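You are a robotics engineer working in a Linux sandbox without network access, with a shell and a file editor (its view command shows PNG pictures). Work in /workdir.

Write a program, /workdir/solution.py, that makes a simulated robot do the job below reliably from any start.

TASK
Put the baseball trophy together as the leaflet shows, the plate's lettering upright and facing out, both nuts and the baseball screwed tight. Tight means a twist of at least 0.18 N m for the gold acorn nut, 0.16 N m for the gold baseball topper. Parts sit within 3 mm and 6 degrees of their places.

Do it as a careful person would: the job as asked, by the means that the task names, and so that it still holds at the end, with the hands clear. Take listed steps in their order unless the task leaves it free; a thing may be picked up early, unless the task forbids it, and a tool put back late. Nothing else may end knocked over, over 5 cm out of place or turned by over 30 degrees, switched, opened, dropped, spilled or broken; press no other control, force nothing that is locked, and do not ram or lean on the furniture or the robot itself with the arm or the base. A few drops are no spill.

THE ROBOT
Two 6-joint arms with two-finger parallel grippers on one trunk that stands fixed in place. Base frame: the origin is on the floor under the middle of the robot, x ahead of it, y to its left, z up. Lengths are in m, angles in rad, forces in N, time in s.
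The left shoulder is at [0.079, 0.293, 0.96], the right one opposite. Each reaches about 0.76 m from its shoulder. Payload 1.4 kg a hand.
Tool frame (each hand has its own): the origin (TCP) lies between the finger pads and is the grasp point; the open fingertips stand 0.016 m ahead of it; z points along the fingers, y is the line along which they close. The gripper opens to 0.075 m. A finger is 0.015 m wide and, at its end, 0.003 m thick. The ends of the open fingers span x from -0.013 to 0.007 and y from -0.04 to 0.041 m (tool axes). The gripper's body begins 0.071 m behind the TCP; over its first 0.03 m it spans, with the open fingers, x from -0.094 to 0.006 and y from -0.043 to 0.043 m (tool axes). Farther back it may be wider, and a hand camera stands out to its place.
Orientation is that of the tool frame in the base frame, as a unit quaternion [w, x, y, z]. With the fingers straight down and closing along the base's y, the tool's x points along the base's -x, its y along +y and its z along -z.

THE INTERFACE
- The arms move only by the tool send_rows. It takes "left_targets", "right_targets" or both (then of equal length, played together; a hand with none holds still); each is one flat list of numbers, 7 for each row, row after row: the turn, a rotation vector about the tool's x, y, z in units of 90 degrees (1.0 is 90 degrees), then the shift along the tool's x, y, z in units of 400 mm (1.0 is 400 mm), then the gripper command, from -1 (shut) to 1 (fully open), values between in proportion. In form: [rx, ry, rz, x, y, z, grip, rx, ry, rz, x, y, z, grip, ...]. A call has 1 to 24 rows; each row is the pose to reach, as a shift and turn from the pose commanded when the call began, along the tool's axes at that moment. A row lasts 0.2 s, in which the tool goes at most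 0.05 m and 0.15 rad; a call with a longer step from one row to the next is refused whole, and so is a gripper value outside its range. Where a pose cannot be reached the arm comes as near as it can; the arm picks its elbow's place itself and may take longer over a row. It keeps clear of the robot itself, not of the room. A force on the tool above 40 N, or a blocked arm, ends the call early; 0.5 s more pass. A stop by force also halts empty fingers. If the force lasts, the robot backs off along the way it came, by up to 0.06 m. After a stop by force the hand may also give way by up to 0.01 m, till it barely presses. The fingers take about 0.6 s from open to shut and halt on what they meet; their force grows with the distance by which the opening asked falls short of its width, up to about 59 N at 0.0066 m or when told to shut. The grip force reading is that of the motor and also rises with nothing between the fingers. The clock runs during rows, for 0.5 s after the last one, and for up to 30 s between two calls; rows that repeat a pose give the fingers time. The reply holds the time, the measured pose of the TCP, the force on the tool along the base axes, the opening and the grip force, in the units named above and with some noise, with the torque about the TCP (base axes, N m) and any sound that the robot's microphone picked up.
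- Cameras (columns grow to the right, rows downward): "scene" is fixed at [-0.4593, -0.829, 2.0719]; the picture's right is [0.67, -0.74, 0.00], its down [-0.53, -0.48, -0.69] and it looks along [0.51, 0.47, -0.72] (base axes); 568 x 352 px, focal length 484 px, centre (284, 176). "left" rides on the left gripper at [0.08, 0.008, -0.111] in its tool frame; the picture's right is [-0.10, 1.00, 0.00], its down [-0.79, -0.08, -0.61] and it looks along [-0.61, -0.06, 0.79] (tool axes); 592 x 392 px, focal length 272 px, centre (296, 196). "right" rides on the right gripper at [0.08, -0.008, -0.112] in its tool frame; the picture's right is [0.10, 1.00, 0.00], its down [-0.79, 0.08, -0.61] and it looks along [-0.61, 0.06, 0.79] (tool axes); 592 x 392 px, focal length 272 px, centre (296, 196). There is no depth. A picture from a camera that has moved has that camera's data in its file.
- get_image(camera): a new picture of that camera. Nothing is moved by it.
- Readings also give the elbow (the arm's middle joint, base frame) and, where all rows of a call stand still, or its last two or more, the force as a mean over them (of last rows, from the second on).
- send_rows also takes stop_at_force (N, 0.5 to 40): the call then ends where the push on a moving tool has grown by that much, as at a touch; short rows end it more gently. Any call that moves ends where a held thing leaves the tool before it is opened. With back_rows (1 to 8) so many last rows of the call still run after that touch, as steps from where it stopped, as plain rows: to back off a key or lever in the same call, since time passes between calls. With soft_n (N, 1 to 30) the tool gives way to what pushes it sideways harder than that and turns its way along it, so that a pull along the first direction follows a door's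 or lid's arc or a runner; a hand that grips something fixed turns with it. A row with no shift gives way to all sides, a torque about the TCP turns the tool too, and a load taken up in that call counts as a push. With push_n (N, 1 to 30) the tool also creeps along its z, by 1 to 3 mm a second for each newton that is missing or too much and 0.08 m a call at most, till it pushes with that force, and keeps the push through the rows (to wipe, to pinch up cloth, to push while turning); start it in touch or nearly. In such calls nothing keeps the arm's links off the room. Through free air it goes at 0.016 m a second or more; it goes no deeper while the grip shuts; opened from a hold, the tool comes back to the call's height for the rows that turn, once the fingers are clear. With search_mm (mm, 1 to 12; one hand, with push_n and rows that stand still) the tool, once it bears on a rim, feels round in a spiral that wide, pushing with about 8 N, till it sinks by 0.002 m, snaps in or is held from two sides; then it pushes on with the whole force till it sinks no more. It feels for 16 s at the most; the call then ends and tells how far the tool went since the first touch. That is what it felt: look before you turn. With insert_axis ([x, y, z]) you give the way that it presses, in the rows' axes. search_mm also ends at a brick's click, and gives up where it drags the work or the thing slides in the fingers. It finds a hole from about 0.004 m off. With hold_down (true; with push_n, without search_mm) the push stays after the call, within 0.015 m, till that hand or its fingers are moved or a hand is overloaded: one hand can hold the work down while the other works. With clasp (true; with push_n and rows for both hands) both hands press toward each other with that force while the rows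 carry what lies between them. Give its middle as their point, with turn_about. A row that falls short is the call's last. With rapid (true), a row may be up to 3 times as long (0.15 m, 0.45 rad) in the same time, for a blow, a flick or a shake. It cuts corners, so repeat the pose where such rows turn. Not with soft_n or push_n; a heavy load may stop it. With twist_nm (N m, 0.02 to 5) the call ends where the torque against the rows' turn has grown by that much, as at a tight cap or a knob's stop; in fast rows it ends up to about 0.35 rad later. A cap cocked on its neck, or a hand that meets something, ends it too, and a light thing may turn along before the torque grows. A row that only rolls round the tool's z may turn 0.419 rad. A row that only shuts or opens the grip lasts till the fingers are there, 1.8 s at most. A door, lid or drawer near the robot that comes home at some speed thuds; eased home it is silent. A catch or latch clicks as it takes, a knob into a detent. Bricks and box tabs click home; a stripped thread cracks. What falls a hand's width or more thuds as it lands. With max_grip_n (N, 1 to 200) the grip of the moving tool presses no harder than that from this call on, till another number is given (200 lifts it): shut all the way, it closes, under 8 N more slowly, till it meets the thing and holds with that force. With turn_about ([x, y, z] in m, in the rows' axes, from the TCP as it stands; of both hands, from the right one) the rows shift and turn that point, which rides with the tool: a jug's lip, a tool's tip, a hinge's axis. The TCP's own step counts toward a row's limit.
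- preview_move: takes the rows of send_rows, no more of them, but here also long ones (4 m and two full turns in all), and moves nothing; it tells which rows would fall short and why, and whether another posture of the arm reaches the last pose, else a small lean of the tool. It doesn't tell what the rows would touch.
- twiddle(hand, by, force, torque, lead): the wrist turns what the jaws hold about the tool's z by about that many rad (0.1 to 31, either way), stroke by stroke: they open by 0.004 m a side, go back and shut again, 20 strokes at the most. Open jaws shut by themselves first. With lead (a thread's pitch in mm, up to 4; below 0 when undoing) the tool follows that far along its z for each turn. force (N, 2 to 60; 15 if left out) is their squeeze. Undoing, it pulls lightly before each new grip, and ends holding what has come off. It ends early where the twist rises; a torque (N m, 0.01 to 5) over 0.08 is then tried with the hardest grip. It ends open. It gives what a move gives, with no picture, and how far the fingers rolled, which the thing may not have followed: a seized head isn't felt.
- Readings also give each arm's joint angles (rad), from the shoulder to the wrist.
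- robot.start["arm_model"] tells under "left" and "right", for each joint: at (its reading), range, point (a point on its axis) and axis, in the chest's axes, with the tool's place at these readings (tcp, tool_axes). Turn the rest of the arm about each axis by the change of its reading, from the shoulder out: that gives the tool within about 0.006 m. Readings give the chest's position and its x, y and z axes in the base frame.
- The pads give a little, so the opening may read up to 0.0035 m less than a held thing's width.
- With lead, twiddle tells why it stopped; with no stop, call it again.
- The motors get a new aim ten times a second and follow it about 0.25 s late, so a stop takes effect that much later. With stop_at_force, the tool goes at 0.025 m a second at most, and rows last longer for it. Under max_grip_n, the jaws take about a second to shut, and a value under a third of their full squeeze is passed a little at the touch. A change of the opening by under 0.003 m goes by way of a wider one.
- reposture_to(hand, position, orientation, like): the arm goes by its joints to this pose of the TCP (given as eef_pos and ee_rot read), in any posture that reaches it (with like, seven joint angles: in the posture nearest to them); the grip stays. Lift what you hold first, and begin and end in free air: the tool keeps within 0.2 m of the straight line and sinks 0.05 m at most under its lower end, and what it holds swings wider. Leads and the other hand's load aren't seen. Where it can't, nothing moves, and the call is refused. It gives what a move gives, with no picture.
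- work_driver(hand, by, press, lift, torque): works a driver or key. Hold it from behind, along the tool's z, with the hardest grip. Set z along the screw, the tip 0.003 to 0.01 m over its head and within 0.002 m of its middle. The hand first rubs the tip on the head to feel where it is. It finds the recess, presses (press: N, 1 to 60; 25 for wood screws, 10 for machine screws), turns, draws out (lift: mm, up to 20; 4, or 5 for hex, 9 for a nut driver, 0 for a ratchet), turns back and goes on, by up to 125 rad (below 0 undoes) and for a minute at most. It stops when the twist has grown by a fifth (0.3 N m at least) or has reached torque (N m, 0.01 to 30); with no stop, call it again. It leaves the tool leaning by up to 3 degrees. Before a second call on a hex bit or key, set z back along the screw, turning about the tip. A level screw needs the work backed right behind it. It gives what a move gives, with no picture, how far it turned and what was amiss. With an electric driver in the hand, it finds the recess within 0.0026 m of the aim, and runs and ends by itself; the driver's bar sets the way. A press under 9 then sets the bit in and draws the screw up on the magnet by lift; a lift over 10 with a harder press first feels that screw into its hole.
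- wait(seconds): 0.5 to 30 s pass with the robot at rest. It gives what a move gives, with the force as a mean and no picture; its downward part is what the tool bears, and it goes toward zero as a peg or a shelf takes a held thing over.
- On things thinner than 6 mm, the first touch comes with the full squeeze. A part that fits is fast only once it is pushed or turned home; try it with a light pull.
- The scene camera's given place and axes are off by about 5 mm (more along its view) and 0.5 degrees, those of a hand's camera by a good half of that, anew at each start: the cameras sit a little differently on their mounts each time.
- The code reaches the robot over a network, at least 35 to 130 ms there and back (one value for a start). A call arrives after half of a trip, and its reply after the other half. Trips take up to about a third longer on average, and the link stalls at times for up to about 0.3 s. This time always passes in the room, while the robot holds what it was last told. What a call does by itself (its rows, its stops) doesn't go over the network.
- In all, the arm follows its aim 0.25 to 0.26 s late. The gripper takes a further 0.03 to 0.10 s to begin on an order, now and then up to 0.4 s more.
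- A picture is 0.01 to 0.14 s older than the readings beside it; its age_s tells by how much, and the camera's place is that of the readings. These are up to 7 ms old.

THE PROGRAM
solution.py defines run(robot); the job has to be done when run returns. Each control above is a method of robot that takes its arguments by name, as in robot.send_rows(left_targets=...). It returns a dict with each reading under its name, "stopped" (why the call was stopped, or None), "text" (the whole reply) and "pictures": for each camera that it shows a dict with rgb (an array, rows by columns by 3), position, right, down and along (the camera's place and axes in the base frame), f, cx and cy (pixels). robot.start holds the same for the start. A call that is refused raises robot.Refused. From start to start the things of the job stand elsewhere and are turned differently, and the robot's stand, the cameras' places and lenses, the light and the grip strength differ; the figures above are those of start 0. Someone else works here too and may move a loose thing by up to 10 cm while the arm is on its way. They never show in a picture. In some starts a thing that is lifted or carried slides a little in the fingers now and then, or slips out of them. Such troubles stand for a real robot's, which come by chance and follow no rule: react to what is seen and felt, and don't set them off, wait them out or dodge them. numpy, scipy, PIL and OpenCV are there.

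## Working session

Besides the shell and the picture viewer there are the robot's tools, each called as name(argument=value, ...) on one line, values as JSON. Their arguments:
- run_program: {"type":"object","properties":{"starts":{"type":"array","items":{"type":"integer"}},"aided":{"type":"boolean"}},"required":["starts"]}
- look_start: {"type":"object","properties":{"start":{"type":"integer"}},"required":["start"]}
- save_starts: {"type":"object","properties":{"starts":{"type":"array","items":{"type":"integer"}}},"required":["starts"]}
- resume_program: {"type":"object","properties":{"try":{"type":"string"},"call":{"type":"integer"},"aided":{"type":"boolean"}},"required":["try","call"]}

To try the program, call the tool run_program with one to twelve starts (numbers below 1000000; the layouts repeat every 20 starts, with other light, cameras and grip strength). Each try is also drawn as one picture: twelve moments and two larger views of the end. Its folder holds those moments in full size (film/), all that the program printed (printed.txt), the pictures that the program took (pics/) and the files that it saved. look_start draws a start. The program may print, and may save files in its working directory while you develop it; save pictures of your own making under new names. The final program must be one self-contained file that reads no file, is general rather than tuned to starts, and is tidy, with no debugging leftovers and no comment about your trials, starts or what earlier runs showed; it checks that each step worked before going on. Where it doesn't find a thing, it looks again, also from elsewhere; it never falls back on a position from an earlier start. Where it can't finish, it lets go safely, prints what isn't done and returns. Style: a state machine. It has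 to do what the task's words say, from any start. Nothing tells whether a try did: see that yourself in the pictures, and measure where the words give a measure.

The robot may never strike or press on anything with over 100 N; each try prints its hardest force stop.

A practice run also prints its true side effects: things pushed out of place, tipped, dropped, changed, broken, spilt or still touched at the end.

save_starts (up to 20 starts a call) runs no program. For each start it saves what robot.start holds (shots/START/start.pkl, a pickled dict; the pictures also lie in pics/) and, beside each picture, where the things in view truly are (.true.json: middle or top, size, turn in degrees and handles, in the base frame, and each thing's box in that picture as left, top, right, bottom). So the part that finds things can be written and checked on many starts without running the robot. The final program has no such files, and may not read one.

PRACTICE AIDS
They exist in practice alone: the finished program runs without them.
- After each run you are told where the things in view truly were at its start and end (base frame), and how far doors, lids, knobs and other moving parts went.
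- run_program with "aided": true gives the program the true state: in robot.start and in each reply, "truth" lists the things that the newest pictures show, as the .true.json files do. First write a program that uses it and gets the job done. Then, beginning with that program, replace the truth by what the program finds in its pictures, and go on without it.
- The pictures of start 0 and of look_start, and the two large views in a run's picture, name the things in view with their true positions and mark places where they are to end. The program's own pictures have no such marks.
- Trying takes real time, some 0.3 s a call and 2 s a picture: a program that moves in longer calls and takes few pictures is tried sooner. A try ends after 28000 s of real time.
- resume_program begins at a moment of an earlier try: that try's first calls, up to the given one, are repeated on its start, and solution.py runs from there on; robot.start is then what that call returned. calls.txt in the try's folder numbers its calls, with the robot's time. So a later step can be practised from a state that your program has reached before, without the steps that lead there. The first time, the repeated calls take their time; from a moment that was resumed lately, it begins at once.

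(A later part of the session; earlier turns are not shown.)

```bash
cd /workdir; cat src/e_arm.py src/f_plan.py src/g_sight.py
```

```text
from d_world import *
# ------------------------------------------------------------------- motion

LAG = np.array([5.3, 13, 9, 6.5, 9, 6.5]) * MM + SLACK  # how far friction keeps a joint behind its aim
STIFFNESS = np.array([80, 80, 80, 12, 12, 12])  # N m per rad
OPEN = 0.075
SLAB_WEIGHT = 3


class Arm(ArmModel):
    """Moves one arm to true poses, making up for the friction in its joints."""

    def __init__(self, robot, side):
        super().__init__(robot.start, side)
        self.robot, self.held, self.opening, self.parked = robot, None, OPEN, False
        self.aim, self.goal, self.way, self.trim = self.q, self.q, np.zeros(6), np.zeros(6)
        self.idle = [0.05]  # readings of the torque while the wrist turned freely
        self.shunned = []  # joint angles of grasps that did not work out

    def read(self, reply):
        w, *xyz = reply[self.side + '_ee_rot']
        q = self.chain.inverse(frame(reply[self.side + '_eef_pos'], Rotation.from_quat([*xyz, w]).as_matrix()))
        self.q = np.array(reply[self.side + '_joint angles'])[Chain.JOINTS] if q is None else q
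        self.sense, self.gap = np.tanh((self.aim - self.q) / 0.003), reply[self.side + '_finger_gap']
        return reply

    def picture(self):
        picture = self.robot.get_image(camera=self.side)['pictures'][self.side]
        q = self.chain.inverse(self.camera_as_read(picture) @ inv(self.given_mount))
        self.q = self.q if q is None else q
        return picture

    def send(self, aims, **options):
        """Commands these joint angles, one row each or more where the step is too long."""
        rows, last = [], self.aim
        for aim in aims:
            step = between(self.chain.forward(last), self.chain.forward(aim))
            count = int(max(norm(step[:3]) / 0.04, norm(step[3:]) / 0.145, abs(aim - last).max() / 0.15)) + 1
            rows += list(np.linspace(last, aim, count + 1)[1:])
            last = aim
        for first in range(0, len(rows), 24):
            back, targets = inv(self.chain.forward(self.aim)), []
            for self.aim in rows[first:first + 24]:
                step = back @ self.chain.forward(self.aim)
                targets += [*rotvec(step) / (np.pi / 2), *step[:3, 3] / 0.4, 2 * self.opening / OPEN - 1]
            reply = self.read(self.robot.send_rows(**{self.side + '_targets': list(map(float, targets))}, **options))
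            if reply['stopped'] or any('reach' in key or 'short' in key for key in reply):
                self.resume()
                raise (Resisted if 'torque' in str(reply['stopped']) else Trouble)(f'the {self.side} arm was held up')
        return reply

    def resume(self):
        """Makes the arm's present pose its command, after a call that ended elsewhere."""
        pose = self.chain.forward(self.q)
        *xyz, w = Rotation.from_matrix(pose[:3, :3]).as_quat()
        self.aim = self.q
        self.aim_at_rest()
        self.read(self.robot.reposture_to(hand=self.side, position=pose[:3, 3].tolist(), orientation=[w, *xyz],
                                          like=np.insert(self.q, 2, 0).tolist()))

    def angles(self, pose):
        q = self.solve(pose)
        if self.chain.margin(q) < 0.02:
            raise Trouble(f'the {self.side} arm cannot reach that far')
        return q

    def follow(self, path, **options):
        """Leads the links along a path of joint angles."""
        aims, turned = [], self.goal
        for self.goal in path:
            moving = abs(self.goal - turned) > 0.002
            self.way, turned = np.where(moving, np.sign(self.goal - turned), self.way), np.where(moving, self.goal, turned)
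            aims.append(self.goal + self.way * LAG + self.trim)
        return self.send(aims + aims[-1:], **options)

    def line(self, pose, step=0.012):
        """Goes straight to a pose, by step in each row."""
        start = self.pose(self.goal)
        change = between(start, pose)
        count = int(max(norm(change[:3]) / step, norm(change[3:]) / 0.06)) + 1
        return self.follow([self.angles(nudged(start, change * (i + 1) / count)) for i in range(count)])

    def error(self):
        """How far each link is short of its goal."""
        return self.goal - self.q + SLACK * self.sense

    def settle(self, pose, tolerance):
        """Comes exactly to a pose, each joint from the side that it needs to go on downward."""
        self.goal = self.angles(pose)
        ahead = self.angles(raised(pose, -0.015)) - self.goal
        self.way = np.where(abs(ahead) > 0.002, np.sign(ahead), np.where(self.way, self.way, 1))
        for _ in range(3):
            aim = self.goal + self.way * LAG + self.trim
            back = aim - self.way * (2 * LAG + 0.012)
            self.send([back, back, back, (aim + back) / 2, (5 * aim + back) / 6, aim, aim])
            if norm(between(self.pose(), pose)[:3] * [1, 1, 0.5]) < tolerance:
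                break
            self.trim = np.clip(self.trim + 0.6 * self.error(), -0.05, 0.05)

    def brace(self, force):
        """Leads the soft joints by as much as they give when the tool exerts a force."""
        wrench = np.r_[force, np.cross(self.pose()[:3, 3], force)]
        self.trim = wrench @ self.chain.twists(self.q) / STIFFNESS

    def bear(self):
        """Leads the joints only by what they give under the held part; all but the slab are light."""
        self.brace((0, 0, SLAB_WEIGHT if self.held and self.held.kind == 'slab' else 0))

    def relax(self):
        """Stays where the hand is and stops pushing."""
        self.aim_at_rest()
        self.send([self.q] * 2)

    def aim_at_rest(self):
        self.goal, self.way, self.trim = self.q, np.zeros(6), np.zeros(6)

    def grip(self, opening):
        self.opening = opening
        self.send([self.aim] * 3)

    def feels(self, thing):
        """Tells if the fingers are as far apart as a thing is wide."""
        width = HOLDS[thing.hold].width * MM
        return max(width - 0.0045, width / 3) < self.gap < width + 0.003
from e_arm import *
# -------------------------------------------------------------- free space

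SKINS = {kind: np.vstack([piece.skin() for piece in pieces]) for kind, pieces in SHAPES.items()}
CORNERS = {kind: np.vstack([piece.faces.reshape(-1, 3) for piece in pieces]) for kind, pieces in SHAPES.items()}
STAND_FRONT, STAND_TOP = 0.185, 0.92  # the hands keep out of the robot's own stand

Body = namedtuple('Body', 'kind pose')
Load = namedtuple('Load', 'kind local')


def bodies(arm, q, opening, load=None):
    """Wrist, hand and load at these joint angles."""
    tool = arm.pose(q)
    parts = [('palm', np.eye(4)), ('camera', np.eye(4)), ('wrist', frame(arm.chain.wrist) @ spin(-arm.chain.senses[5] * q[5])),
             ('left finger', frame((0, opening / 2, 0))), ('right finger', frame((0, -opening / 2, 0)))]
    return [Body(kind, tool @ local) for kind, local in parts + ([(load.kind, load.local)] if load else [])]


def skin_of(parts):
    return np.vstack([np.zeros((0, 3))] + [apply(pose, SKINS[kind]) for kind, pose in parts])


class Room:
    """Tells how much room a hand has among the things on the table."""

    def __init__(self, things, points=()):
        self.points = np.vstack([skin_of((thing.kind, thing.pose()) for thing in things), *points])

    def gap(self, parts, most=0.03):
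        """The distance from bodies to the nearest thing, up to most."""
        least = most
        for kind, pose in parts:
            for piece in SHAPES[kind]:
                offsets = self.points - apply(pose, piece.middle)
                near = self.points[np.einsum('ij,ij->i', offsets, offsets) < (piece.radius + least) ** 2]
                if len(near):
                    least = min(least, (apply(inv(pose), near) @ piece.planes[:, :3].T + piece.planes[:, 3]).max(1).min())
        return least

    def clearance(self, parts, touching=False):
        """The gap to things, table and stand; with touching, fingers and load may meet the table."""
        least = self.gap(parts)
        for kind, pose in parts:
            corners = apply(pose, CORNERS[kind])
            least = min(least, np.maximum(corners[:, 0] - STAND_FRONT, corners[:, 2] - STAND_TOP).min() + 0.02)
            if not touching or kind in ('palm', 'camera', 'wrist'):
                least = min(least, corners[:, 2].min() - TOP)
        return least

    def route(self, arm, goal):
        """A path of joint angles on which hand and load touch nothing."""
        def room_at(q):
            opening = arm.gap if arm.held else max(arm.gap, arm.opening)
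            return self.clearance(bodies(arm, q, opening, arm.held)) if arm.chain.margin(q) > 0.02 else -1

        def stretch(a, b):
            step = between(arm.pose(a), arm.pose(b))
            return list(np.linspace(a, b, int(max(norm(step[:3]) / 0.025, abs(b - a).max() / 0.1)) + 2)[1:])

        def free(q, need):
            place = arm.pose(q)[:3, 3]
            return room_at(q) >= min(need, *(room + 8 * need * norm(place - end) for room, end in zip(tight, places)))

        def lifted(q, height):
            pose = raised(arm.pose(q), height)
            inward = np.r_[arm.chain.shoulder - pose[:2, 3], 0]
            for share in np.arange(0, 0.4, 0.03):
                above = arm.solve(frame(inward * share) @ pose)
                if arm.chain.margin(above) > 0.04:
                    return above
            return q

        ends = arm.goal, goal
        places, tight = [arm.pose(q)[:3, 3] for q in ends], [room_at(q) - 0.003 for q in ends]
        levels = max(place[2] for place in places) + np.arange(0, 0.2, 0.03)
        detours = [[]] + [[lifted(q, level - place[2]) for q, place in zip(ends, places)] for level in levels]
        swerves = [[a, (a + b) / 2 + CHANCE.normal(0, 0.25, 6), b] for a, b in detours[1:] for _ in range(10)]
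        for need, choices in ((0.025, detours), (0.014, detours), (0.02, swerves), (0.006, detours + swerves)):
            for vias in choices:
                stops = [ends[0], *vias, goal]
                legs = [stretch(a, b) for a, b in zip(stops, stops[1:])]
                if all(free(q, need) for leg in legs for q in leg):
                    return [q for leg in legs for q in leg + leg[-1:]]
        raise Trouble(f'the {arm.side} arm finds no free way')
from f_plan import *
# ------------------------------------------------------------------ looking

CELL = 0.01
GRID = np.stack(np.meshgrid(np.arange(0.1, 1, CELL), np.arange(-0.9, 0.9, CELL), TOP, indexing='ij'), -1)[:, :, 0]
IN_BLOCK = frame((0, 0, 4 * MM))
SEATED = np.array([0.4 * MM] * 3 + [0.5 * DEG] * 3)
PUT_DOWN = STANDING * [0.1, 0.1, 1, 1, 1, 0.2]


class Sight(World):
    """Keeps the world up to date from the pictures, and finds what is missing in it."""

    def __init__(self, arms):
        super().__init__(arms)
        self.votes = np.zeros(GRID.shape[:2])  # above zero where the table top has been seen
        self.unseen = np.ones(GRID.shape[:2])  # where a missing thing may be
        self.tuned, self.fingers_seen = set(), {arm: 0 for arm in arms}
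        self.view, self.hand, self.shares = None, [], {}  # of the last picture

    def all(self, kind):
        return [thing for thing in self.things if thing.kind == kind]

    def one(self, kind):
        if not self.all(kind):
            raise Trouble(f'the {kind} is not where it was')
        return self.all(kind)[0]

    def missing(self):
        return [kind for kind, count in COUNTS.items() if len(self.all(kind)) < count]

    def stack(self, thing):
        """A thing with all that it carries."""
        return [thing] + [other for other in self.things if other.parent is thing]

    def loose(self):
        return [thing for thing in self.things if thing.parent is None and thing.kind not in ('base', 'block')]

    def doubts(self):
        return [thing for thing in self.things if thing.doubted and thing.parent is None]

    def forget(self, thing):
        self.things = [other for other in self.things if other not in self.stack(thing)]
        self.unseen += 0.2 + np.exp(-(norm(GRID[..., :2] - thing.place()[:2]) / 0.15) ** 2)

    def leads(self):
        """Points worth looking at: things in doubt, or else table within reach that has not shown bare of late."""
        if self.doubts():
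            return Room(self.doubts()).points
        reach = np.min([norm(GRID[..., :2] - arm.chain.shoulder) for arm in self.arms], 0)
        taken = cKDTree(Room(self.things).points[:, :2]).query(GRID[..., :2])[0] < 0.012
        weights = ((self.unseen * (self.table() > CELL) * ~taken + 1e-6) * (reach < 0.8)).ravel()
        return CHANCE.choice(GRID.reshape(-1, 3), 300, p=weights / weights.sum())

    def look(self, arm):
        """Takes a picture and brings the world up to date with it."""
        self.view, self.hand = View(arm.picture()), arm.hand()
        self.age(arm)
        for thing in self.things:
            if thing.parent is None:
                self.loosen(thing.slot, STANDING * [0.003, 0.003, 0, 0, 0, 0.003])
        if self.fingers_seen[arm] < 4 and arm.gap > 0.07:
            self.fingers_seen[arm] += np.count_nonzero([*self.fit(arm, self.view, self.hand, self.hand).values()]) == 2
        self.shares = self.fit(arm, self.view, self.things + self.hand, self.things, rough=arm not in self.tuned)
        if self.shares.get(arm.held, 1) < 0.55:
            self.jostle(arm.held, 3 * MM, 6 * DEG)
            self.refit(arm, arm.held)
        if any(self.shares.get(base, 0) > 0.5 for base in self.all('base')):
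            self.tuned.add(arm)
        if arm in self.tuned:
            self.chart()
            for thing in [thing for thing in self.shares if thing.parent is None]:
                thing.doubted = self.share(thing) < (0.5 if thing.kind in ROUND else 0.3)
                if thing.doubted and thing.kind == 'base':
                    self.trace(arm, thing)
                elif thing.doubted and self.vacant(thing):
                    self.forget(thing)
        if arm in self.tuned or not self.all('base'):
            self.discover(arm)

    def refit(self, arm, thing):
        self.shares.update(dict.fromkeys(self.stack(thing), 0))
        self.shares.update(self.fit(arm, self.view, self.things + self.hand, self.stack(thing)))

    def share(self, thing):
        """How much of its outline, or of that of a part on it, the last picture has where expected."""
        return max(self.shares.get(one, 0) for one in self.stack(thing))

    def sees(self, thing):
        """Tells if the last picture shows a thing where it should be, by its outline or else by its colour."""
        if thing not in self.things:
            return False
        enough = {'plate': 0.65, 'base': 1}.get(thing.kind, 0.87)
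        return self.share(thing) > 0.3 or self.view.presence(thing, self.things + self.hand) > enough

    def vacant(self, thing):
        """Tells if the picture shows the bare table where a thing should be."""
        shown = (self.view.mask(thing.pieces, thing.pose()) > 0) & ~self.view.cover(self.hand)
        return shown.any() and self.view.maps[TABLE][shown].mean() > 0.6

    def chart(self):
        """Notes where the last picture shows the bare table; from low down, its edge would pass for the top."""
        view = self.view
        pixels, depth = view.project(GRID)
        hidden = view.cover(self.things + self.hand)[view.cells(pixels)]
        shown, bare = view.within(pixels) & (depth > 0) & (depth < 0.8) & ~hidden, view.read(view.maps, TABLE, pixels) > 0.8
        self.unseen[shown] *= np.where(bare, 0.01, 0.8)[shown]
        if view.pose[2, 3] > TOP + 0.2:
            self.votes[shown] += np.where(bare, 1, -1.5)[shown]

    def trace(self, arm, base):
        """Looks for the base, with all that is on it, round about where it was."""
        view, stack, pose = self.view, self.stack(base), base.pose()
        edges = view.outline(stack)
        edges = rows_of(edges, np.flatnonzero(edges['colour'] != STEEL)[::len(edges['pixel']) // 120 + 1])
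        if len(edges['pixel']) < 60 or not view.within(view.project(apply(pose, base.pieces[0].corners))[0]).all():
            return
        points = np.array([apply(inv(pose) @ stack[i].pose(), point) for i, point in zip(edges['thing'], edges['point'])])
        steps = np.arange(-30, 31) * 0.004
        shifts, tries = np.array(list(itertools.product(steps, steps, [0]))), []
        for turn in np.arange(-8, 9) * 4 * DEG:
            scores = view.agreement(edges, view.project(apply(pose @ spin(turn), points) + shifts[:, None])[0], 4, 5)
            tries.append((scores.max(), frame(shifts[scores.argmax()]) @ pose @ spin(turn)))
        score, found = max(tries, key=lambda one: one[0])
        if score > max(0.5, view.agreement(edges, edges['pixel'], 4, 5) + 0.15):
            self.put(base, found, None, PUT_DOWN)
            self.refit(arm, base)
            base.doubted = self.share(base) < 0.3

    def discover(self, arm):
        """Adds missing things, and moves those that show up in a new place."""
        view = self.view
        for colour in (STONE, WOOD, RED, GOLD):
            lost, kinds = self.doubts(), [kind for kind in COUNTS if SHAPES[kind][0].colour == colour]
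            if not set(kinds) & {*self.missing(), *(thing.kind for thing in lost)}:
                continue
            sure = [thing for thing in self.things if thing not in lost and thing.parent not in lost]
            known = view.cover(sure)
            free = ~known & ~view.cover(self.hand) & (view.over_table | (colour != STONE))
            for blob in view.blobs(colour, free, known):
                open_ = free & (view.maps[GOLD] + view.maps[DARK] < 0.5) | (blob > 0) if colour == WOOD else free
                match = max((view.match(blob, open_, kind, np.eye(4)) for kind in kinds), key=lambda one: one.score)
                if match.score < 0.7 or not match.plain or not (arm in self.tuned or match.kind == 'base'):
                    continue
                if Room(sure).gap([(match.kind, match.pose)]) < -0.003:
                    continue
                stale = [thing for thing in self.all(match.kind) if thing in lost and thing.doubted]
                if stale:
                    self.admit(arm, min(stale, key=lambda thing: norm(thing.place() - match.pose[:3, 3])), match.pose)
                elif match.kind in self.missing():
                    self.admit(arm, Thing(match.kind), match.pose)

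    def admit(self, arm, thing, pose):
        """Puts a thing at a pose where a patch suggests it, if its outline bears that out."""
        view, things, former = self.view, list(self.things), thing.local
        if thing.kind == 'base':
            pose = max(pose, pose @ spin(np.pi), key=lambda one: view.share(DARK, thing.pieces[1], one))
            if view.share(DARK, thing.pieces[1], pose) < 0.3:
                return
        if thing.kind == 'block' and pose[0, 1] < 0:
            pose = pose @ spin(np.pi)
        for other in self.loose():
            if other.doubted and other is not thing and Room([other]).gap([(thing.kind, pose)]) < 0:
                self.forget(other)
        self.put(thing, pose, None, STANDING)
        if thing.kind == 'block' and not self.all('plate'):
            self.put(Thing('plate'), pose @ IN_BLOCK, thing, SEATED)
        self.refit(arm, thing)
        if self.shares[thing] < (0.6 if thing.kind in ROUND else 0.4):
            self.things, thing.doubted = things, True
            thing.local, self.shares[thing] = pose if former is None else former, 0
        elif thing.kind == 'base':
            self.tuned.add(arm)

    def table(self):
        """For each cell, how far it is from the table's rim."""
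        solid = cv2.morphologyEx(np.pad(self.votes > 0, 30).astype(np.uint8), cv2.MORPH_OPEN, np.ones((3, 3)))
        solid = cv2.morphologyEx(solid, cv2.MORPH_CLOSE, np.ones((27, 27)))
        return cv2.distanceTransform(solid, cv2.DIST_L2, 5)[30:-30, 30:-30] * CELL - CELL / 2
```

```bash
cd /workdir; cat src/h_grasp.py
```

```text
from g_sight import *
# ----------------------------------------------------------------- planning

# The leaflet's steps: the place of each part on the base, and the height at which it enters.
Step = namedtuple('Step', 'kind place entry')
STEPS = [Step('plate', (0, -30.3, 26), 34)] + [
    Step(kind, (x, 9.5, height), 151)
    for kind, height, xs in (('ring', 24, both(62)), ('column', 40, both(62)), ('slab', 125, [0]),
                             ('nut', 137, both(62)), ('topper', 137, [0])) for x in xs]
HOVER, BACK_OFF = 0.006, 0.05
NEAR = 0.66  # up to this distance from a shoulder, any part can be taken

# A plan takes a thing with the tool at one pose and brings it to goal; sweep is the room that needs.
Plan = namedtuple('Plan', 'cost arm tool goal sweep', defaults=(None, []))


def wide(kind):
    """The opening with which the fingers come to a part."""
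    return min(OPEN, (HOLDS[kind].width + (16 if kind == 'base' else 24)) * MM)


def seat_on(base, step, turn=0.0):
    return base @ frame(np.array(step.place) * MM) @ spin(turn)


def heights(step):
    """How far over its place a part is let go and is lined up; a ring slides down the rest of its rod."""
    return {'ring': 0.058, **THREADS}.get(step.kind, 0), (step.entry - step.place[2]) * MM + HOVER


def strain(arm, tool):
    """What a pose costs: more near a joint's stop, full stretch or a grasp that failed, endless out of reach."""
    q = arm.solve(tool)
    if arm.chain.margin(q) < 0.05 or q[2] < 0.45:
        return np.inf
    return (0.25 * q[5] ** 2 + 2 * max(0, 0.9 - q[2]) + 2 * max(0, 0.2 - arm.chain.margin(q))
            + sum(abs(q - shunned).max() < 0.2 for shunned in arm.shunned))


def passing(plan, room, tools, opening, load=None, need=0.004):
    """The plan with the hand passing these poses, and the cost of the lack of room there."""
    sweep, least = [], 1.0
    for tool in tools:
        q = plan.arm.solve(tool)
        parts = q is not None and bodies(plan.arm, q, opening, load)
        least = min(least, room.clearance(parts, touching=True)) if parts else -1
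        if least < need:
            return plan._replace(cost=np.inf)
        sweep += parts
    return plan._replace(cost=plan.cost + 40 * max(0, need + 0.015 - least), sweep=plan.sweep + sweep)


def cheapest(options, checked=lambda plan: plan, patience=8):
    """The plan with the least cost, checking the options in their order and only as far as needed."""
    best = Plan(np.inf, None, None)
    for option in sorted(options, key=lambda plan: plan.cost):
        if option.cost >= best.cost or not patience:
            break
        option = checked(option)
        best = min(best, option, key=lambda plan: plan.cost)
        patience -= option.cost < np.inf
    return best if best.cost < np.inf else None


def vantage(world, arms, active, targets):
    """A pose high over the table from which a hand's camera has a good view of the targets."""
    things = [thing for thing in world.things if thing.parent not in arms]
    room, view, plans, targets = Room(things), copy.copy(world.view), [], CHANCE.choice(targets, 200)
    for _ in range(2000):
        arm, (yaw, slant, distance) = CHANCE.choice(arms), CHANCE.uniform((-2.2, 5 * DEG, 0.25), (2.2, 65 * DEG, 0.6))
        eye = apply(frame(CHANCE.choice(targets)) @ pointing(yaw, slant), (0, 0, -distance))
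        tool = frame(eye) @ pointing(yaw, slant - 22 * DEG) @ frame(-arm.mount[:3, 3])
        if tool[0, 3] < 0.28 or tool[2, 3] < TOP + 0.2 or norm(tool[:2, 3] - arm.chain.shoulder) > 0.5 or strain(arm, tool) > 1.2:
            continue
        parts = bodies(arm, arm.solve(tool), arm.gap, arm.held)
        if room.clearance(parts) < 0.03:
            continue
        view.pose = tool @ arm.mount
        pixels, depth = view.project(targets)
        hand = [Thing(*part) for part in parts if part.kind not in ('camera', 'wrist')]
        shown = view.within(pixels, 40) & (view.cast(things + hand, pixels)[0] > depth - 0.004)
        worth = (shown * np.minimum(1, 0.3 / norm(targets - eye))).sum() * CHANCE.uniform(0.6, 1) * (1 + 0.2 * (arm is active))
        plans.append(Plan(-worth, arm, tool))
        if len(plans) == 30:
            break
    return cheapest(plans)


def grip_on(hold, yaw, tilt, skew=0, along=0):
    """Where the tool is on a part that it holds; the angles are in degrees."""
    place = frame((np.array(hold.place) + (along, 0, skew / 3.5)) * MM, rot([skew * DEG, 0, 0]))
    return place @ pointing(yaw * DEG, tilt * DEG) @ frame((-4 * MM * np.sin(tilt * DEG), 0, -hold.depth * MM))


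def grasps(arms, thing, upright=False):
    """The ways within reach to hold a standing part."""
    if thing.kind in ('plate', 'base'):
        # The palm has to pass the rods; on the base it may help to close the fingers askew.
        tilts = [sign * tilt for sign in (1, -1) for tilt in (15, 30, 34, 38, 42, 46, 50)]
        ways = (0, 180), tilts, (0, 5, 10) if thing.kind == 'base' else [0], range(-24, 25, 6)
    else:
        ways = range(0, 360, 15), [0] if upright else (0, 15, 25, 33, 40, 46, 52, 58, 64), [0], [0]
    for yaw, tilt, skew, along in itertools.product(*ways):
        tool = thing.pose() @ grip_on(HOLDS[thing.kind], yaw, tilt, skew, along)
        for arm in arms:
            cost = strain(arm, tool)
            if cost < np.inf:
                cost = (cost + strain(arm, raised(tool, BACK_OFF))) / 2
                yield Plan(cost + abs(tilt) / 30 + skew / 3 + abs(along) / 40, arm, tool)


def approached(plan, kind, room):
    return passing(plan, room, [raised(plan.tool, height) for height in (0, 0.025, BACK_OFF)], wide(kind))


def placing(arm, load, goals, span, room, need=0.004):
    """The best of the goals, each with its cost, to lower a held part to; span is the heights over it."""
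    options = []
    for cost, goal in goals:
        tool = goal @ inv(load.local)
        cost += strain(arm, raised(tool, span[1] + 0.006))
        if cost < np.inf:
            options.append(Plan(cost + strain(arm, raised(tool, span[0])), arm, tool, goal))
    return cheapest(options, lambda plan: passing(
        plan, room, [raised(plan.tool, height + 0.002) for height in span], wide(load.kind), need=need), patience=4)


def seating(arm, load, step, base, room, need=0.004):
    """The best turn in which to bring a held part to its place, the camera in front if it can be."""
    turns = np.array({'plate': [0], 'slab': [0, 180]}.get(step.kind, range(0, 360, 15))) * DEG
    goals = [seat_on(base, step, turn) for turn in turns]
    costs = [0.3 * abs(wrap(heading(inv(base) @ goal @ inv(load.local)) + np.pi / 2)) for goal in goals]
    return placing(arm, load, zip(costs, goals), heights(step), room, need)


def carrying(options, thing, room, lowering, patience=8):
    """The best of these grasps, given how to plan the lowering of the part."""
    def checked(plan):
        plan = approached(plan, thing.kind, room)
        end = plan.cost < np.inf and lowering(plan.arm, Load(thing.kind, inv(plan.tool) @ thing.pose()))
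        if not end:
            return plan._replace(cost=np.inf)
        return plan._replace(cost=plan.cost + end.cost, goal=end.goal, sweep=plan.sweep + end.sweep)
    return cheapest(options, checked, patience)


def mounting(arms, thing, step, base, room):
    """The best way to take a part from where it is straight to its place on the base."""
    return carrying(grasps(arms, thing, upright=True), thing, room, lambda arm, load: seating(arm, load, step, base, room))


def on_grid(values, points):
    cells = np.rint((points[..., :2] - GRID[0, 0, :2]) / CELL).astype(int)
    return values[tuple(np.moveaxis(np.clip(cells, 0, np.array(values.shape) - 1), -1, 0))]


def spots(world, thing, arm, takers, sweep):
    """Free places on the table for a part, with their costs, best within the upright reach of a taker."""
    taken = Room([other for other in world.things if other is not thing], [skin_of(sweep)]).points
    taken, rim = cKDTree(taken[taken[:, 2] < TOP + 0.11, :2]), world.table()
    cells = GRID[::2, ::2].reshape(-1, 3)
    cells = cells[(on_grid(world.votes, cells) > 0) & (norm(cells[:, :2] - arm.chain.shoulder) < 0.62) & (norm(cells - thing.place()) > 0.03)]
    reach = np.min([norm(cells[:, :2] - taker.chain.shoulder) for taker in takers], 0)
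    costs = (8 * np.maximum(0, reach - 0.41) + 2 * (reach > 0.455) + 10 * np.maximum(0, 0.32 - cells[:, 0])
             + norm(cells - thing.place()))
    long, found = thing.kind == 'slab', []
    radius = 0.036 if long else norm(CORNERS[thing.kind][:, :2]).max()
    for turn in np.arange(0, 360, 30) * DEG:
        discs = cells[:, None] + np.linspace(-0.06, 0.06, 5)[:, None] * spin(turn)[:3, 0] * long
        gap, edge = taken.query(discs[..., :2])[0].min(1) - radius, on_grid(rim, discs).min(1) - radius
        total = costs + 20 * np.maximum(0, 0.06 - gap) + 20 * np.maximum(0, 0.05 - edge)
        total[(gap < 0.025) | (edge < 0.02)] = np.inf
        found += [(total[i], frame(cells[i]) @ spin(turn)) for i in np.argsort(total)[:30] if total[i] < np.inf]
    return found


def ferrying(world, arms, thing, takers, sweep, room):
    """The best way to move a part to a free place that is clear of sweep."""
    plans = []
    for arm in arms:
        goals = spots(world, thing, arm, takers, sweep)
        plans.append(goals and carrying(grasps([arm], thing), thing, room, patience=3, lowering=lambda arm, load: placing(
            arm, load, goals, (0, BACK_OFF), room)))
    return cheapest(filter(None, plans))


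def beyond_reach(arms, thing):
    """Tells if no hand could take a part that stood a little further away than this one."""
    outward = min((thing.place()[:2] - arm.chain.shoulder for arm in arms), key=norm)
    further = Thing(thing.kind, frame((*0.015 * outward, 0)) @ thing.pose())
    return norm(outward) > NEAR and not cheapest(grasps(arms, further), lambda plan: approached(plan, thing.kind, Room([])))


def courses(arm, thing):
    """Ways for the slab: out beside a far part, along an arc that sweeps the part nearer, and back."""
    outward = thing.place()[:2] - arm.chain.shoulder
    beside = 0.04 + SHAPES[thing.kind][0].corners[:, 0].max()
    for side, angle, radius in itertools.product((1, -1), np.arange(15, 41, 5) * DEG, (0.25, 0.35, 0.5)):
        pivot = frame(thing.place()) @ spin(np.arctan2(outward[1], outward[0]) - side * angle) @ frame((-radius, 0, 0))
        arc = [pivot @ spin(-side * length / radius) @ frame((radius, 0, 0)) for length in np.arange(0, 0.3, 0.02)]
        arc = arc[:2 + sum(norm(pose[:2, 3] - arm.chain.shoulder) > NEAR for pose in arc)]
        yield ([arc[0] @ frame((-back, side * beside, 0)) for back in np.linspace(0.2, 0.08, 5)]
               + [pose @ frame((-0.055, side * beside, 0)) for pose in arc]
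               + [arc[-1] @ frame((-back, side * (beside + 0.015), 0)) for back in (0.06, 0.09, 0.12)])


def raking(world, arms, thing, room):
    """The best way to rake a far part nearer with the slab; its goal is the poses that the slab goes through."""
    rim, options = world.table(), []
    for arm, tilt in itertools.product(arms, (34, 40, 46)):
        grip = grip_on(HOLDS['rake'], 0, tilt)
        for course in courses(arm, thing):
            edge = on_grid(rim, np.array([apply(pose, SHAPES['slab'][0].corners) for pose in course])).min()
            cost = max(strain(arm, pose @ grip) for pose in course) + len(course) / 10 + 40 * max(0, 0.05 - edge)
            options += [Plan(cost, arm, course[0] @ grip, course)] * int(edge > 0.01)

    def checked(plan):
        load = Load('slab', inv(plan.tool) @ plan.goal[0])
        return passing(approached(plan, 'rake', room), room, [pose @ inv(load.local) for pose in plan.goal], OPEN, load)
    return cheapest(options, checked, patience=4)


def plumb(arm, place, roll=0.0):
    """The tool pointing straight down at a place, rolled from where its wrist is straight."""
    return frame(place) @ pointing(np.arctan2(*(place[:2] - arm.chain.shoulder)[::-1]), 0, roll)


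def rod_strain(arm, base, step):
    """What it costs an arm to work straight down on a step's place."""
    return strain(arm, plumb(arm, seat_on(base, step)[:3, 3] + (0, 0, heights(step)[1] + 0.068)))


def holder_grasps(world, arms, thing):
    """The grasps on the holder or on the plate with which the palm clears the rods, one for each attitude."""
    base = world.one('base')
    pose = base.pose() if thing is base else thing.pose() @ inv(seat_on(np.eye(4), STEPS[0]))
    points = apply(inv(base.pose()), Room([one for one in world.stack(base) if one.kind != 'plate']).points)
    own, best = Room([], [apply(pose, points[points[:, 2] > 0.036])]), {}
    for plan in sorted(grasps(arms, thing), key=lambda plan: plan.cost):
        key = plan.arm, tuple(np.round(plan.tool[:3, :3].ravel(), 2))
        if key not in best and plan.cost < np.inf:
            plan = approached(plan, thing.kind, own)
            if plan.cost < np.inf:
                best[key] = plan._replace(sweep=[])
    return list(best.values())


def path_to(start, site):
    change = between(start, site)
    return [nudged(start, change * share) for share in np.linspace(0, 1, int(norm(change[:3]) / 0.03) + 2)]


def hauling(options, base, site, room):
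    """The best of these grasps to slide the base to a site."""
    def checked(plan):
        load = Load('base', inv(plan.tool) @ base.pose())
        tools = [pose @ inv(load.local) for pose in path_to(base.pose(), site)]
        plan = plan._replace(cost=plan.cost + max(strain(plan.arm, tool) for tool in tools + [raised(tools[-1], 0.04)]), goal=site)
        return passing(plan, room, tools[1:], wide('base'), load, need=0.012)
    return cheapest(options, lambda plan: checked(approached(plan, 'base', room)))


def sites(world, arms, pulls, plate_grasps):
    """Places for the base from which the arms can do the rest, with their costs, the best first."""
    base, plate, rim, found = world.one('base'), world.one('plate'), world.table(), []
    others = [thing for thing in world.things if thing.parent is None and thing is not base]
    outlines = [apply(thing.pose(), SKINS[thing.kind][SKINS[thing.kind][:, 2] < 0.003]) for thing in others]
    owners, outlines = np.repeat(np.arange(len(others)), list(map(len, outlines))), np.vstack(outlines)
    tolls = np.array([np.inf if thing.kind == 'block' else 0.6 for thing in others])
    cells = GRID[::2, ::2].reshape(-1, 3)
    for turn in np.arange(-20, 31, 10) * DEG:
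        axes = spin(heading(base.pose()) + turn)
        rods = cells[:, None] + apply(axes, [np.array(step.place) * MM for step in STEPS[1:3]])
        reach = np.min([norm(rods[..., :2] - arm.chain.shoulder) for arm in arms], 0).max(1)
        edge = on_grid(rim, cells[:, None] + apply(axes, SHAPES['base'][0].corners)).min(1)
        costs = (20 * np.maximum(0, reach - 0.36) + 20 * np.maximum(0, 0.34 - rods[..., 0].min(1))
                 + 20 * np.maximum(0, 0.03 - edge) + 2 * norm(cells - base.place()) + abs(turn))
        for i in np.flatnonzero((reach < 0.41) & (edge > 0.012) & (rods[..., 0].min(1) > 0.29)):
            site = frame(cells[i]) @ axes
            swept = np.any([(abs(apply(inv(pose), outlines)[:, :2]) < (0.11, 0.057)).all(1)
                            for pose in path_to(base.pose(), site)[1:]], 0)
            found.append(Plan(costs[i] + tolls[np.unique(owners[swept])].sum(), None, None, site))

    def least(plans, move):
        return min((plan.cost + strain(plan.arm, move @ plan.tool) for plan in plans), default=np.inf)

    def checked(plan):
        cost = plan.cost + least(pulls, plan.goal @ inv(base.pose()))
        if plate.parent is not base:
            cost += least(plate_grasps, raised(seat_on(plan.goal, STEPS[0]), 0.02) @ inv(plate.pose()))
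        return plan._replace(cost=cost)
    found = sorted(found, key=lambda plan: plan.cost)[:300]
    return sorted((plan for plan in map(checked, found) if plan.cost < np.inf), key=lambda plan: plan.cost)
```

```bash
cd /workdir; cat src/i_skills.py
```

```text
from h_grasp import *
# ------------------------------------------------------------------- skills

# Places to look from and to wait at, for the left hand: x, y, z, yaw, tilt.
OUTLOOKS = [(0.30, 0.14, 1.03, -0.25, 0.45), (0.36, 0.22, 0.98, -0.1, 0.7), (0.29, 0.2, 1.0, -0.3, 0.05),
            (0.28, 0.36, 0.99, 0.2, 0.05), (0.33, 0.42, 1.0, 0.35, 0.6)]
PARKED = (0.26, 0.52, 1.0, 0.8, 0.15)
DRAG_FORCE = 7
STROKE = 2.05, -1.68  # the hand's roll at the start and the end of a stroke; what is left is for the last pull
SNUG, TIGHT = 0.08, 0.33  # N m beyond the wrist's friction; tight is well over what is asked, yet turns no trophy


def outlook(arm, x, y, z, yaw, tilt):
    side = np.sign(arm.chain.shoulder[1])
    return frame((x, side * y, z)) @ pointing(side * yaw, tilt)


def roll_of(arm, place):
    return wrap(heading(arm.pose(arm.goal)) - heading(plumb(arm, place)))


def standing(pose):
    return frame((*pose[:2, 3], TOP)) @ spin(heading(pose))


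class Hands:
    """The moves that the job is made of, each guided and checked by sight."""

    def __init__(self, robot):
        self.arms = [Arm(robot, side) for side in ('right', 'left')]
        self.world = Sight(self.arms)
        self.active = self.arms[0]

    def room(self, *without):
        return Room([thing for thing in self.world.things if thing not in without])

    def travel(self, arm, pose):
        """Brings a hand to a pose on a free way, the other arm first out of its way."""
        for other in self.arms:
            if other is not arm:
                self.park(other)
        self.glide(arm, pose)

    def park(self, arm):
        if not arm.parked:
            self.glide(arm, outlook(arm, *PARKED))
            arm.parked = True

    def glide(self, arm, pose):
        if arm is not self.active:
            arm.resume()  # a stop of either arm resets the commands of both
        self.active, arm.parked = arm, False
        arm.bear()
        arm.follow(self.room(arm.held).route(arm, arm.angles(pose)))

    def watch(self, arm, *things):
        """Takes a picture in which these things have to show."""
        if arm.held:
            self.world.jostle(arm.held, 0.1 * MM, 0.2 * DEG, sag=3 * MM)
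        self.world.look(arm)
        for thing in things:
            if not self.world.sees(thing):
                thing.doubted = True
                raise Trouble(f'the {thing.kind} is not where it should be')

    def look_until(self, satisfied, targets):
        """Looks from where the hand is, then at the targets from one side after another; tells if that sufficed."""
        self.watch(self.active)
        for _ in range(10):
            if satisfied():
                return True
            plan = vantage(self.world, self.arms, self.active, targets())
            if plan:
                self.travel(plan.arm, plan.tool)
                self.watch(plan.arm)
        return satisfied()

    def touched(self):
        """Allows for the base having been pushed a little."""
        self.world.loosen(self.world.one('base').slot, PUT_DOWN * [0.3, 0.3, 0, 0, 0, 0.2])

    def take(self, arm, thing, tool):
        """Closes the fingers on a part, following it by sight."""
        relative = inv(thing.pose()) @ tool
        arm.opening = wide(thing.hold)
        self.travel(arm, raised(tool, BACK_OFF))
        self.watch(arm, thing)
        if norm(between(tool, thing.pose() @ relative)[:3]) > 0.008:
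            raise Trouble(f'the {thing.kind} has moved')
        arm.line(raised(thing.pose() @ relative, 0.014))
        self.watch(arm, thing)
        arm.settle(raised(thing.pose() @ relative, 0.01), 0.0012)
        arm.line(thing.pose() @ relative, 0.006)
        arm.grip(0)
        if not arm.feels(thing):
            raise Trouble(f'the fingers missed the {thing.kind}')
        if thing.kind == 'plate':
            # Held, it shows only edge-on, so where it is between the fingers is seen by what it stands in.
            self.world.loosen(thing.parent.slot, PUT_DOWN * [1, 1, 0, 0, 0, 0.5])
            self.watch(arm)
        pose, tool = thing.pose(), arm.pose()
        off = apply(inv(tool) @ pose, np.array(HOLDS[thing.hold].place) * MM)[1]
        self.world.put(thing, frame(-off * tool[:3, 1]) @ pose, arm, np.zeros(6))
        self.world.jostle(thing, 0.5 * MM, 0.4 * DEG)
        arm.held = thing

    def drag(self, arm, tools):
        """Slides the held thing over the table, the tool passing through these poses, and lets it go."""
        thing = arm.held
        for tool in tools:
            arm.line(tool, 0.006)
            arm.trim = np.clip(arm.trim + 0.5 * arm.error(), -0.2, 0.2)
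            if thing.kind == 'base':
                self.world.jostle(thing, 1 * MM, 2 * DEG)
                self.world.look(arm)
        arm.relax()
        self.let_go(arm, standing(thing.pose()), None, PUT_DOWN)

    def lift(self, arm):
        """Raises the part that the fingers have closed on and sees how it sits in them."""
        arm.bear()
        arm.line(raised(arm.pose(arm.goal), 0.035), 0.008)
        self.watch(arm, arm.held)

    def let_go(self, arm, pose, parent, doubt):
        """Opens the fingers and lifts them clear of the part, which then is at pose."""
        thing, arm.held = arm.held, None
        self.world.put(thing, pose, parent, doubt)
        arm.grip(wide(thing.hold))
        self.rise(arm, 0.04)

    def rise(self, arm, height):
        """Lifts the hand straight up, by as much of this height as it can."""
        arm.bear()
        poses = [raised(arm.pose(), part) for part in np.linspace(height, 0, 8, endpoint=False)]
        arm.line(next((pose for pose in poses if arm.chain.margin(arm.solve(pose)) > 0.03), poses[-1]))

    def set_down(self, arm, pose):
        """Stands the held part on the table."""
        thing = arm.held
        self.travel(arm, raised(pose, 0.03) @ inv(thing.local))
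        self.watch(arm, thing)
        arm.line(raised(pose, 0.01) @ inv(thing.local))
        arm.trim = 0.6 * (arm.trim + arm.error())
        arm.line(raised(pose, -0.003) @ inv(thing.local), 0.004)
        self.let_go(arm, standing(thing.pose()), None, PUT_DOWN)
        self.watch(arm, thing)

    def sink(self, arm, depth):
        arm.line(raised(arm.pose(arm.goal), -depth), 0.004 if depth < 0.02 else 0.008)

    def seat(self, step, turn=0.0):
        """Where a part belongs; the topper's stud is on the slab, which has some play on its rods."""
        pose = seat_on(self.world.one('base').pose(), step, turn)
        if step.kind == 'topper':
            pose[:2, 3] = self.world.one('slab').place()[:2]
        return pose

    def over_seat(self, thing, step):
        """The way from a step's place to a part."""
        return thing.place() - self.seat(step)[:3, 3]

    def align(self, arm, step, turn, offset):
        """Brings the held part right over its place, looking until it is."""
        base, thing = self.world.one('base'), arm.held
        for attempt in range(6):
            self.watch(arm, base, thing)
            over = frame((*offset, heights(step)[1])) @ self.seat(step, turn)
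            miss = between(thing.pose(), over)
            if norm(miss[:2]) > 0.02:
                raise Trouble('the base has moved')
            if attempt and norm(miss[:2]) < 0.0009 and abs(miss[2]) < 0.002 and norm(miss[3:]) < 0.7 * DEG:
                break
            arm.settle(over @ inv(thing.local), 0.0008)

    def thread(self, arm, step, turn):
        """Gets the held part started on its rod or in its slot.

        Where it meets the rim, the next try is a little aside and allows for the drift on the way down.
        """
        thing, entry, drift = arm.held, heights(step)[1] - HOVER, np.zeros(2)
        for attempt in range(10):
            aside = 0.5 * MM * np.sqrt(max(0, attempt - 1)) * spin(2.4 * attempt)[:2, 0]
            self.align(arm, step, turn, aside - drift)
            over, start = arm.pose(arm.goal), self.over_seat(thing, step)
            self.sink(arm, start[2] - entry + 0.008)
            self.world.jostle(thing, 0.4 * MM, 0.8 * DEG)
            self.watch(arm, thing)
            off = self.over_seat(thing, step)
            if off[2] < entry - 0.004 and norm(off[:2]) < 0.005 and lean(thing.pose()) < 4 * DEG:
                return
            drift += (np.clip((off - start)[:2], -0.003, 0.003) - drift) / (attempt + 2)
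            arm.line(over)
            self.touched()
        raise Trouble(f'the {step.kind} does not go on')

    def swing(self, arm, place, roll, pace=0.1, **options):
        """Rolls the hand, pointing down at a place, to an angle; returns the torque against tightening."""
        start = roll_of(arm, place)
        rolls = np.linspace(start, roll, int(abs(roll - start) / pace) + 2)[1:]
        return arm.follow([arm.angles(plumb(arm, place, one)) for one in rolls], **options)[arm.side + '_moment'][2]

    def stroke(self, arm, place, torques):
        """Turns what the fingers hold, by small steps while it resists; tells if it came tight.

        torques holds what was felt since it began to resist, from stroke to stroke.
        """
        while True:
            roll = roll_of(arm, place)
            if len(torques) > 4 and np.mean(torques[-4:]) < SNUG:
                torques.clear()
            if torques and arm.chain.margin(arm.solve(plumb(arm, place, roll - 0.04))) > 0.025:
                torques.append(self.swing(arm, place, roll - 0.04) - np.median(arm.idle))
                if np.mean(torques[-2:]) > TIGHT:
                    return True
            elif roll < STROKE[1] + 0.05:
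                return False
            else:
                try:
                    arm.idle.append(self.swing(arm, place, STROKE[1], twist_nm=0.2))
                    torques += [0] * int(arm.idle[-1] - np.median(arm.idle) > SNUG)
                except Resisted:
                    torques.append(0)

    def screw(self, arm, thing, step):
        """Turns a part that sits on its thread down till it is tight."""
        hold, torques = HOLDS[thing.kind], [0] * int(self.over_seat(thing, step)[2] < 1.5 * MM)

        def place():
            rest = np.clip(self.over_seat(thing, step)[2], 0, THREADS[thing.kind])
            return self.seat(step)[:3, 3] + (0, 0, rest + (hold.place[2] + hold.depth - 1) * MM)

        arm.opening = wide(thing.kind)
        self.travel(arm, raised(plumb(arm, place(), STROKE[0]), 0.04))
        self.watch(arm, thing)
        arm.line(plumb(arm, place(), STROKE[0]), 0.006)
        for _ in range(16):
            self.watch(arm, thing)
            arm.grip(0)
            if not arm.feels(thing):
                raise Trouble(f'the fingers missed the {thing.kind}')
            tight = self.stroke(arm, place(), torques)
            if torques:
                arm.relax()
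                self.touched()
            arm.grip(wide(thing.kind))
            self.world.loosen(thing.slot, SEATED * [0, 0, 1, 0, 0, 0])
            if tight:
                return self.rise(arm, 0.04)
            thing.change(np.array([0, 0, (STROKE[1] - STROKE[0]) / (2 * np.pi) * MM, 0, 0, 0]))
            self.swing(arm, place(), STROKE[0], pace=0.13)
        raise Trouble(f'the {thing.kind} does not get tight')
```

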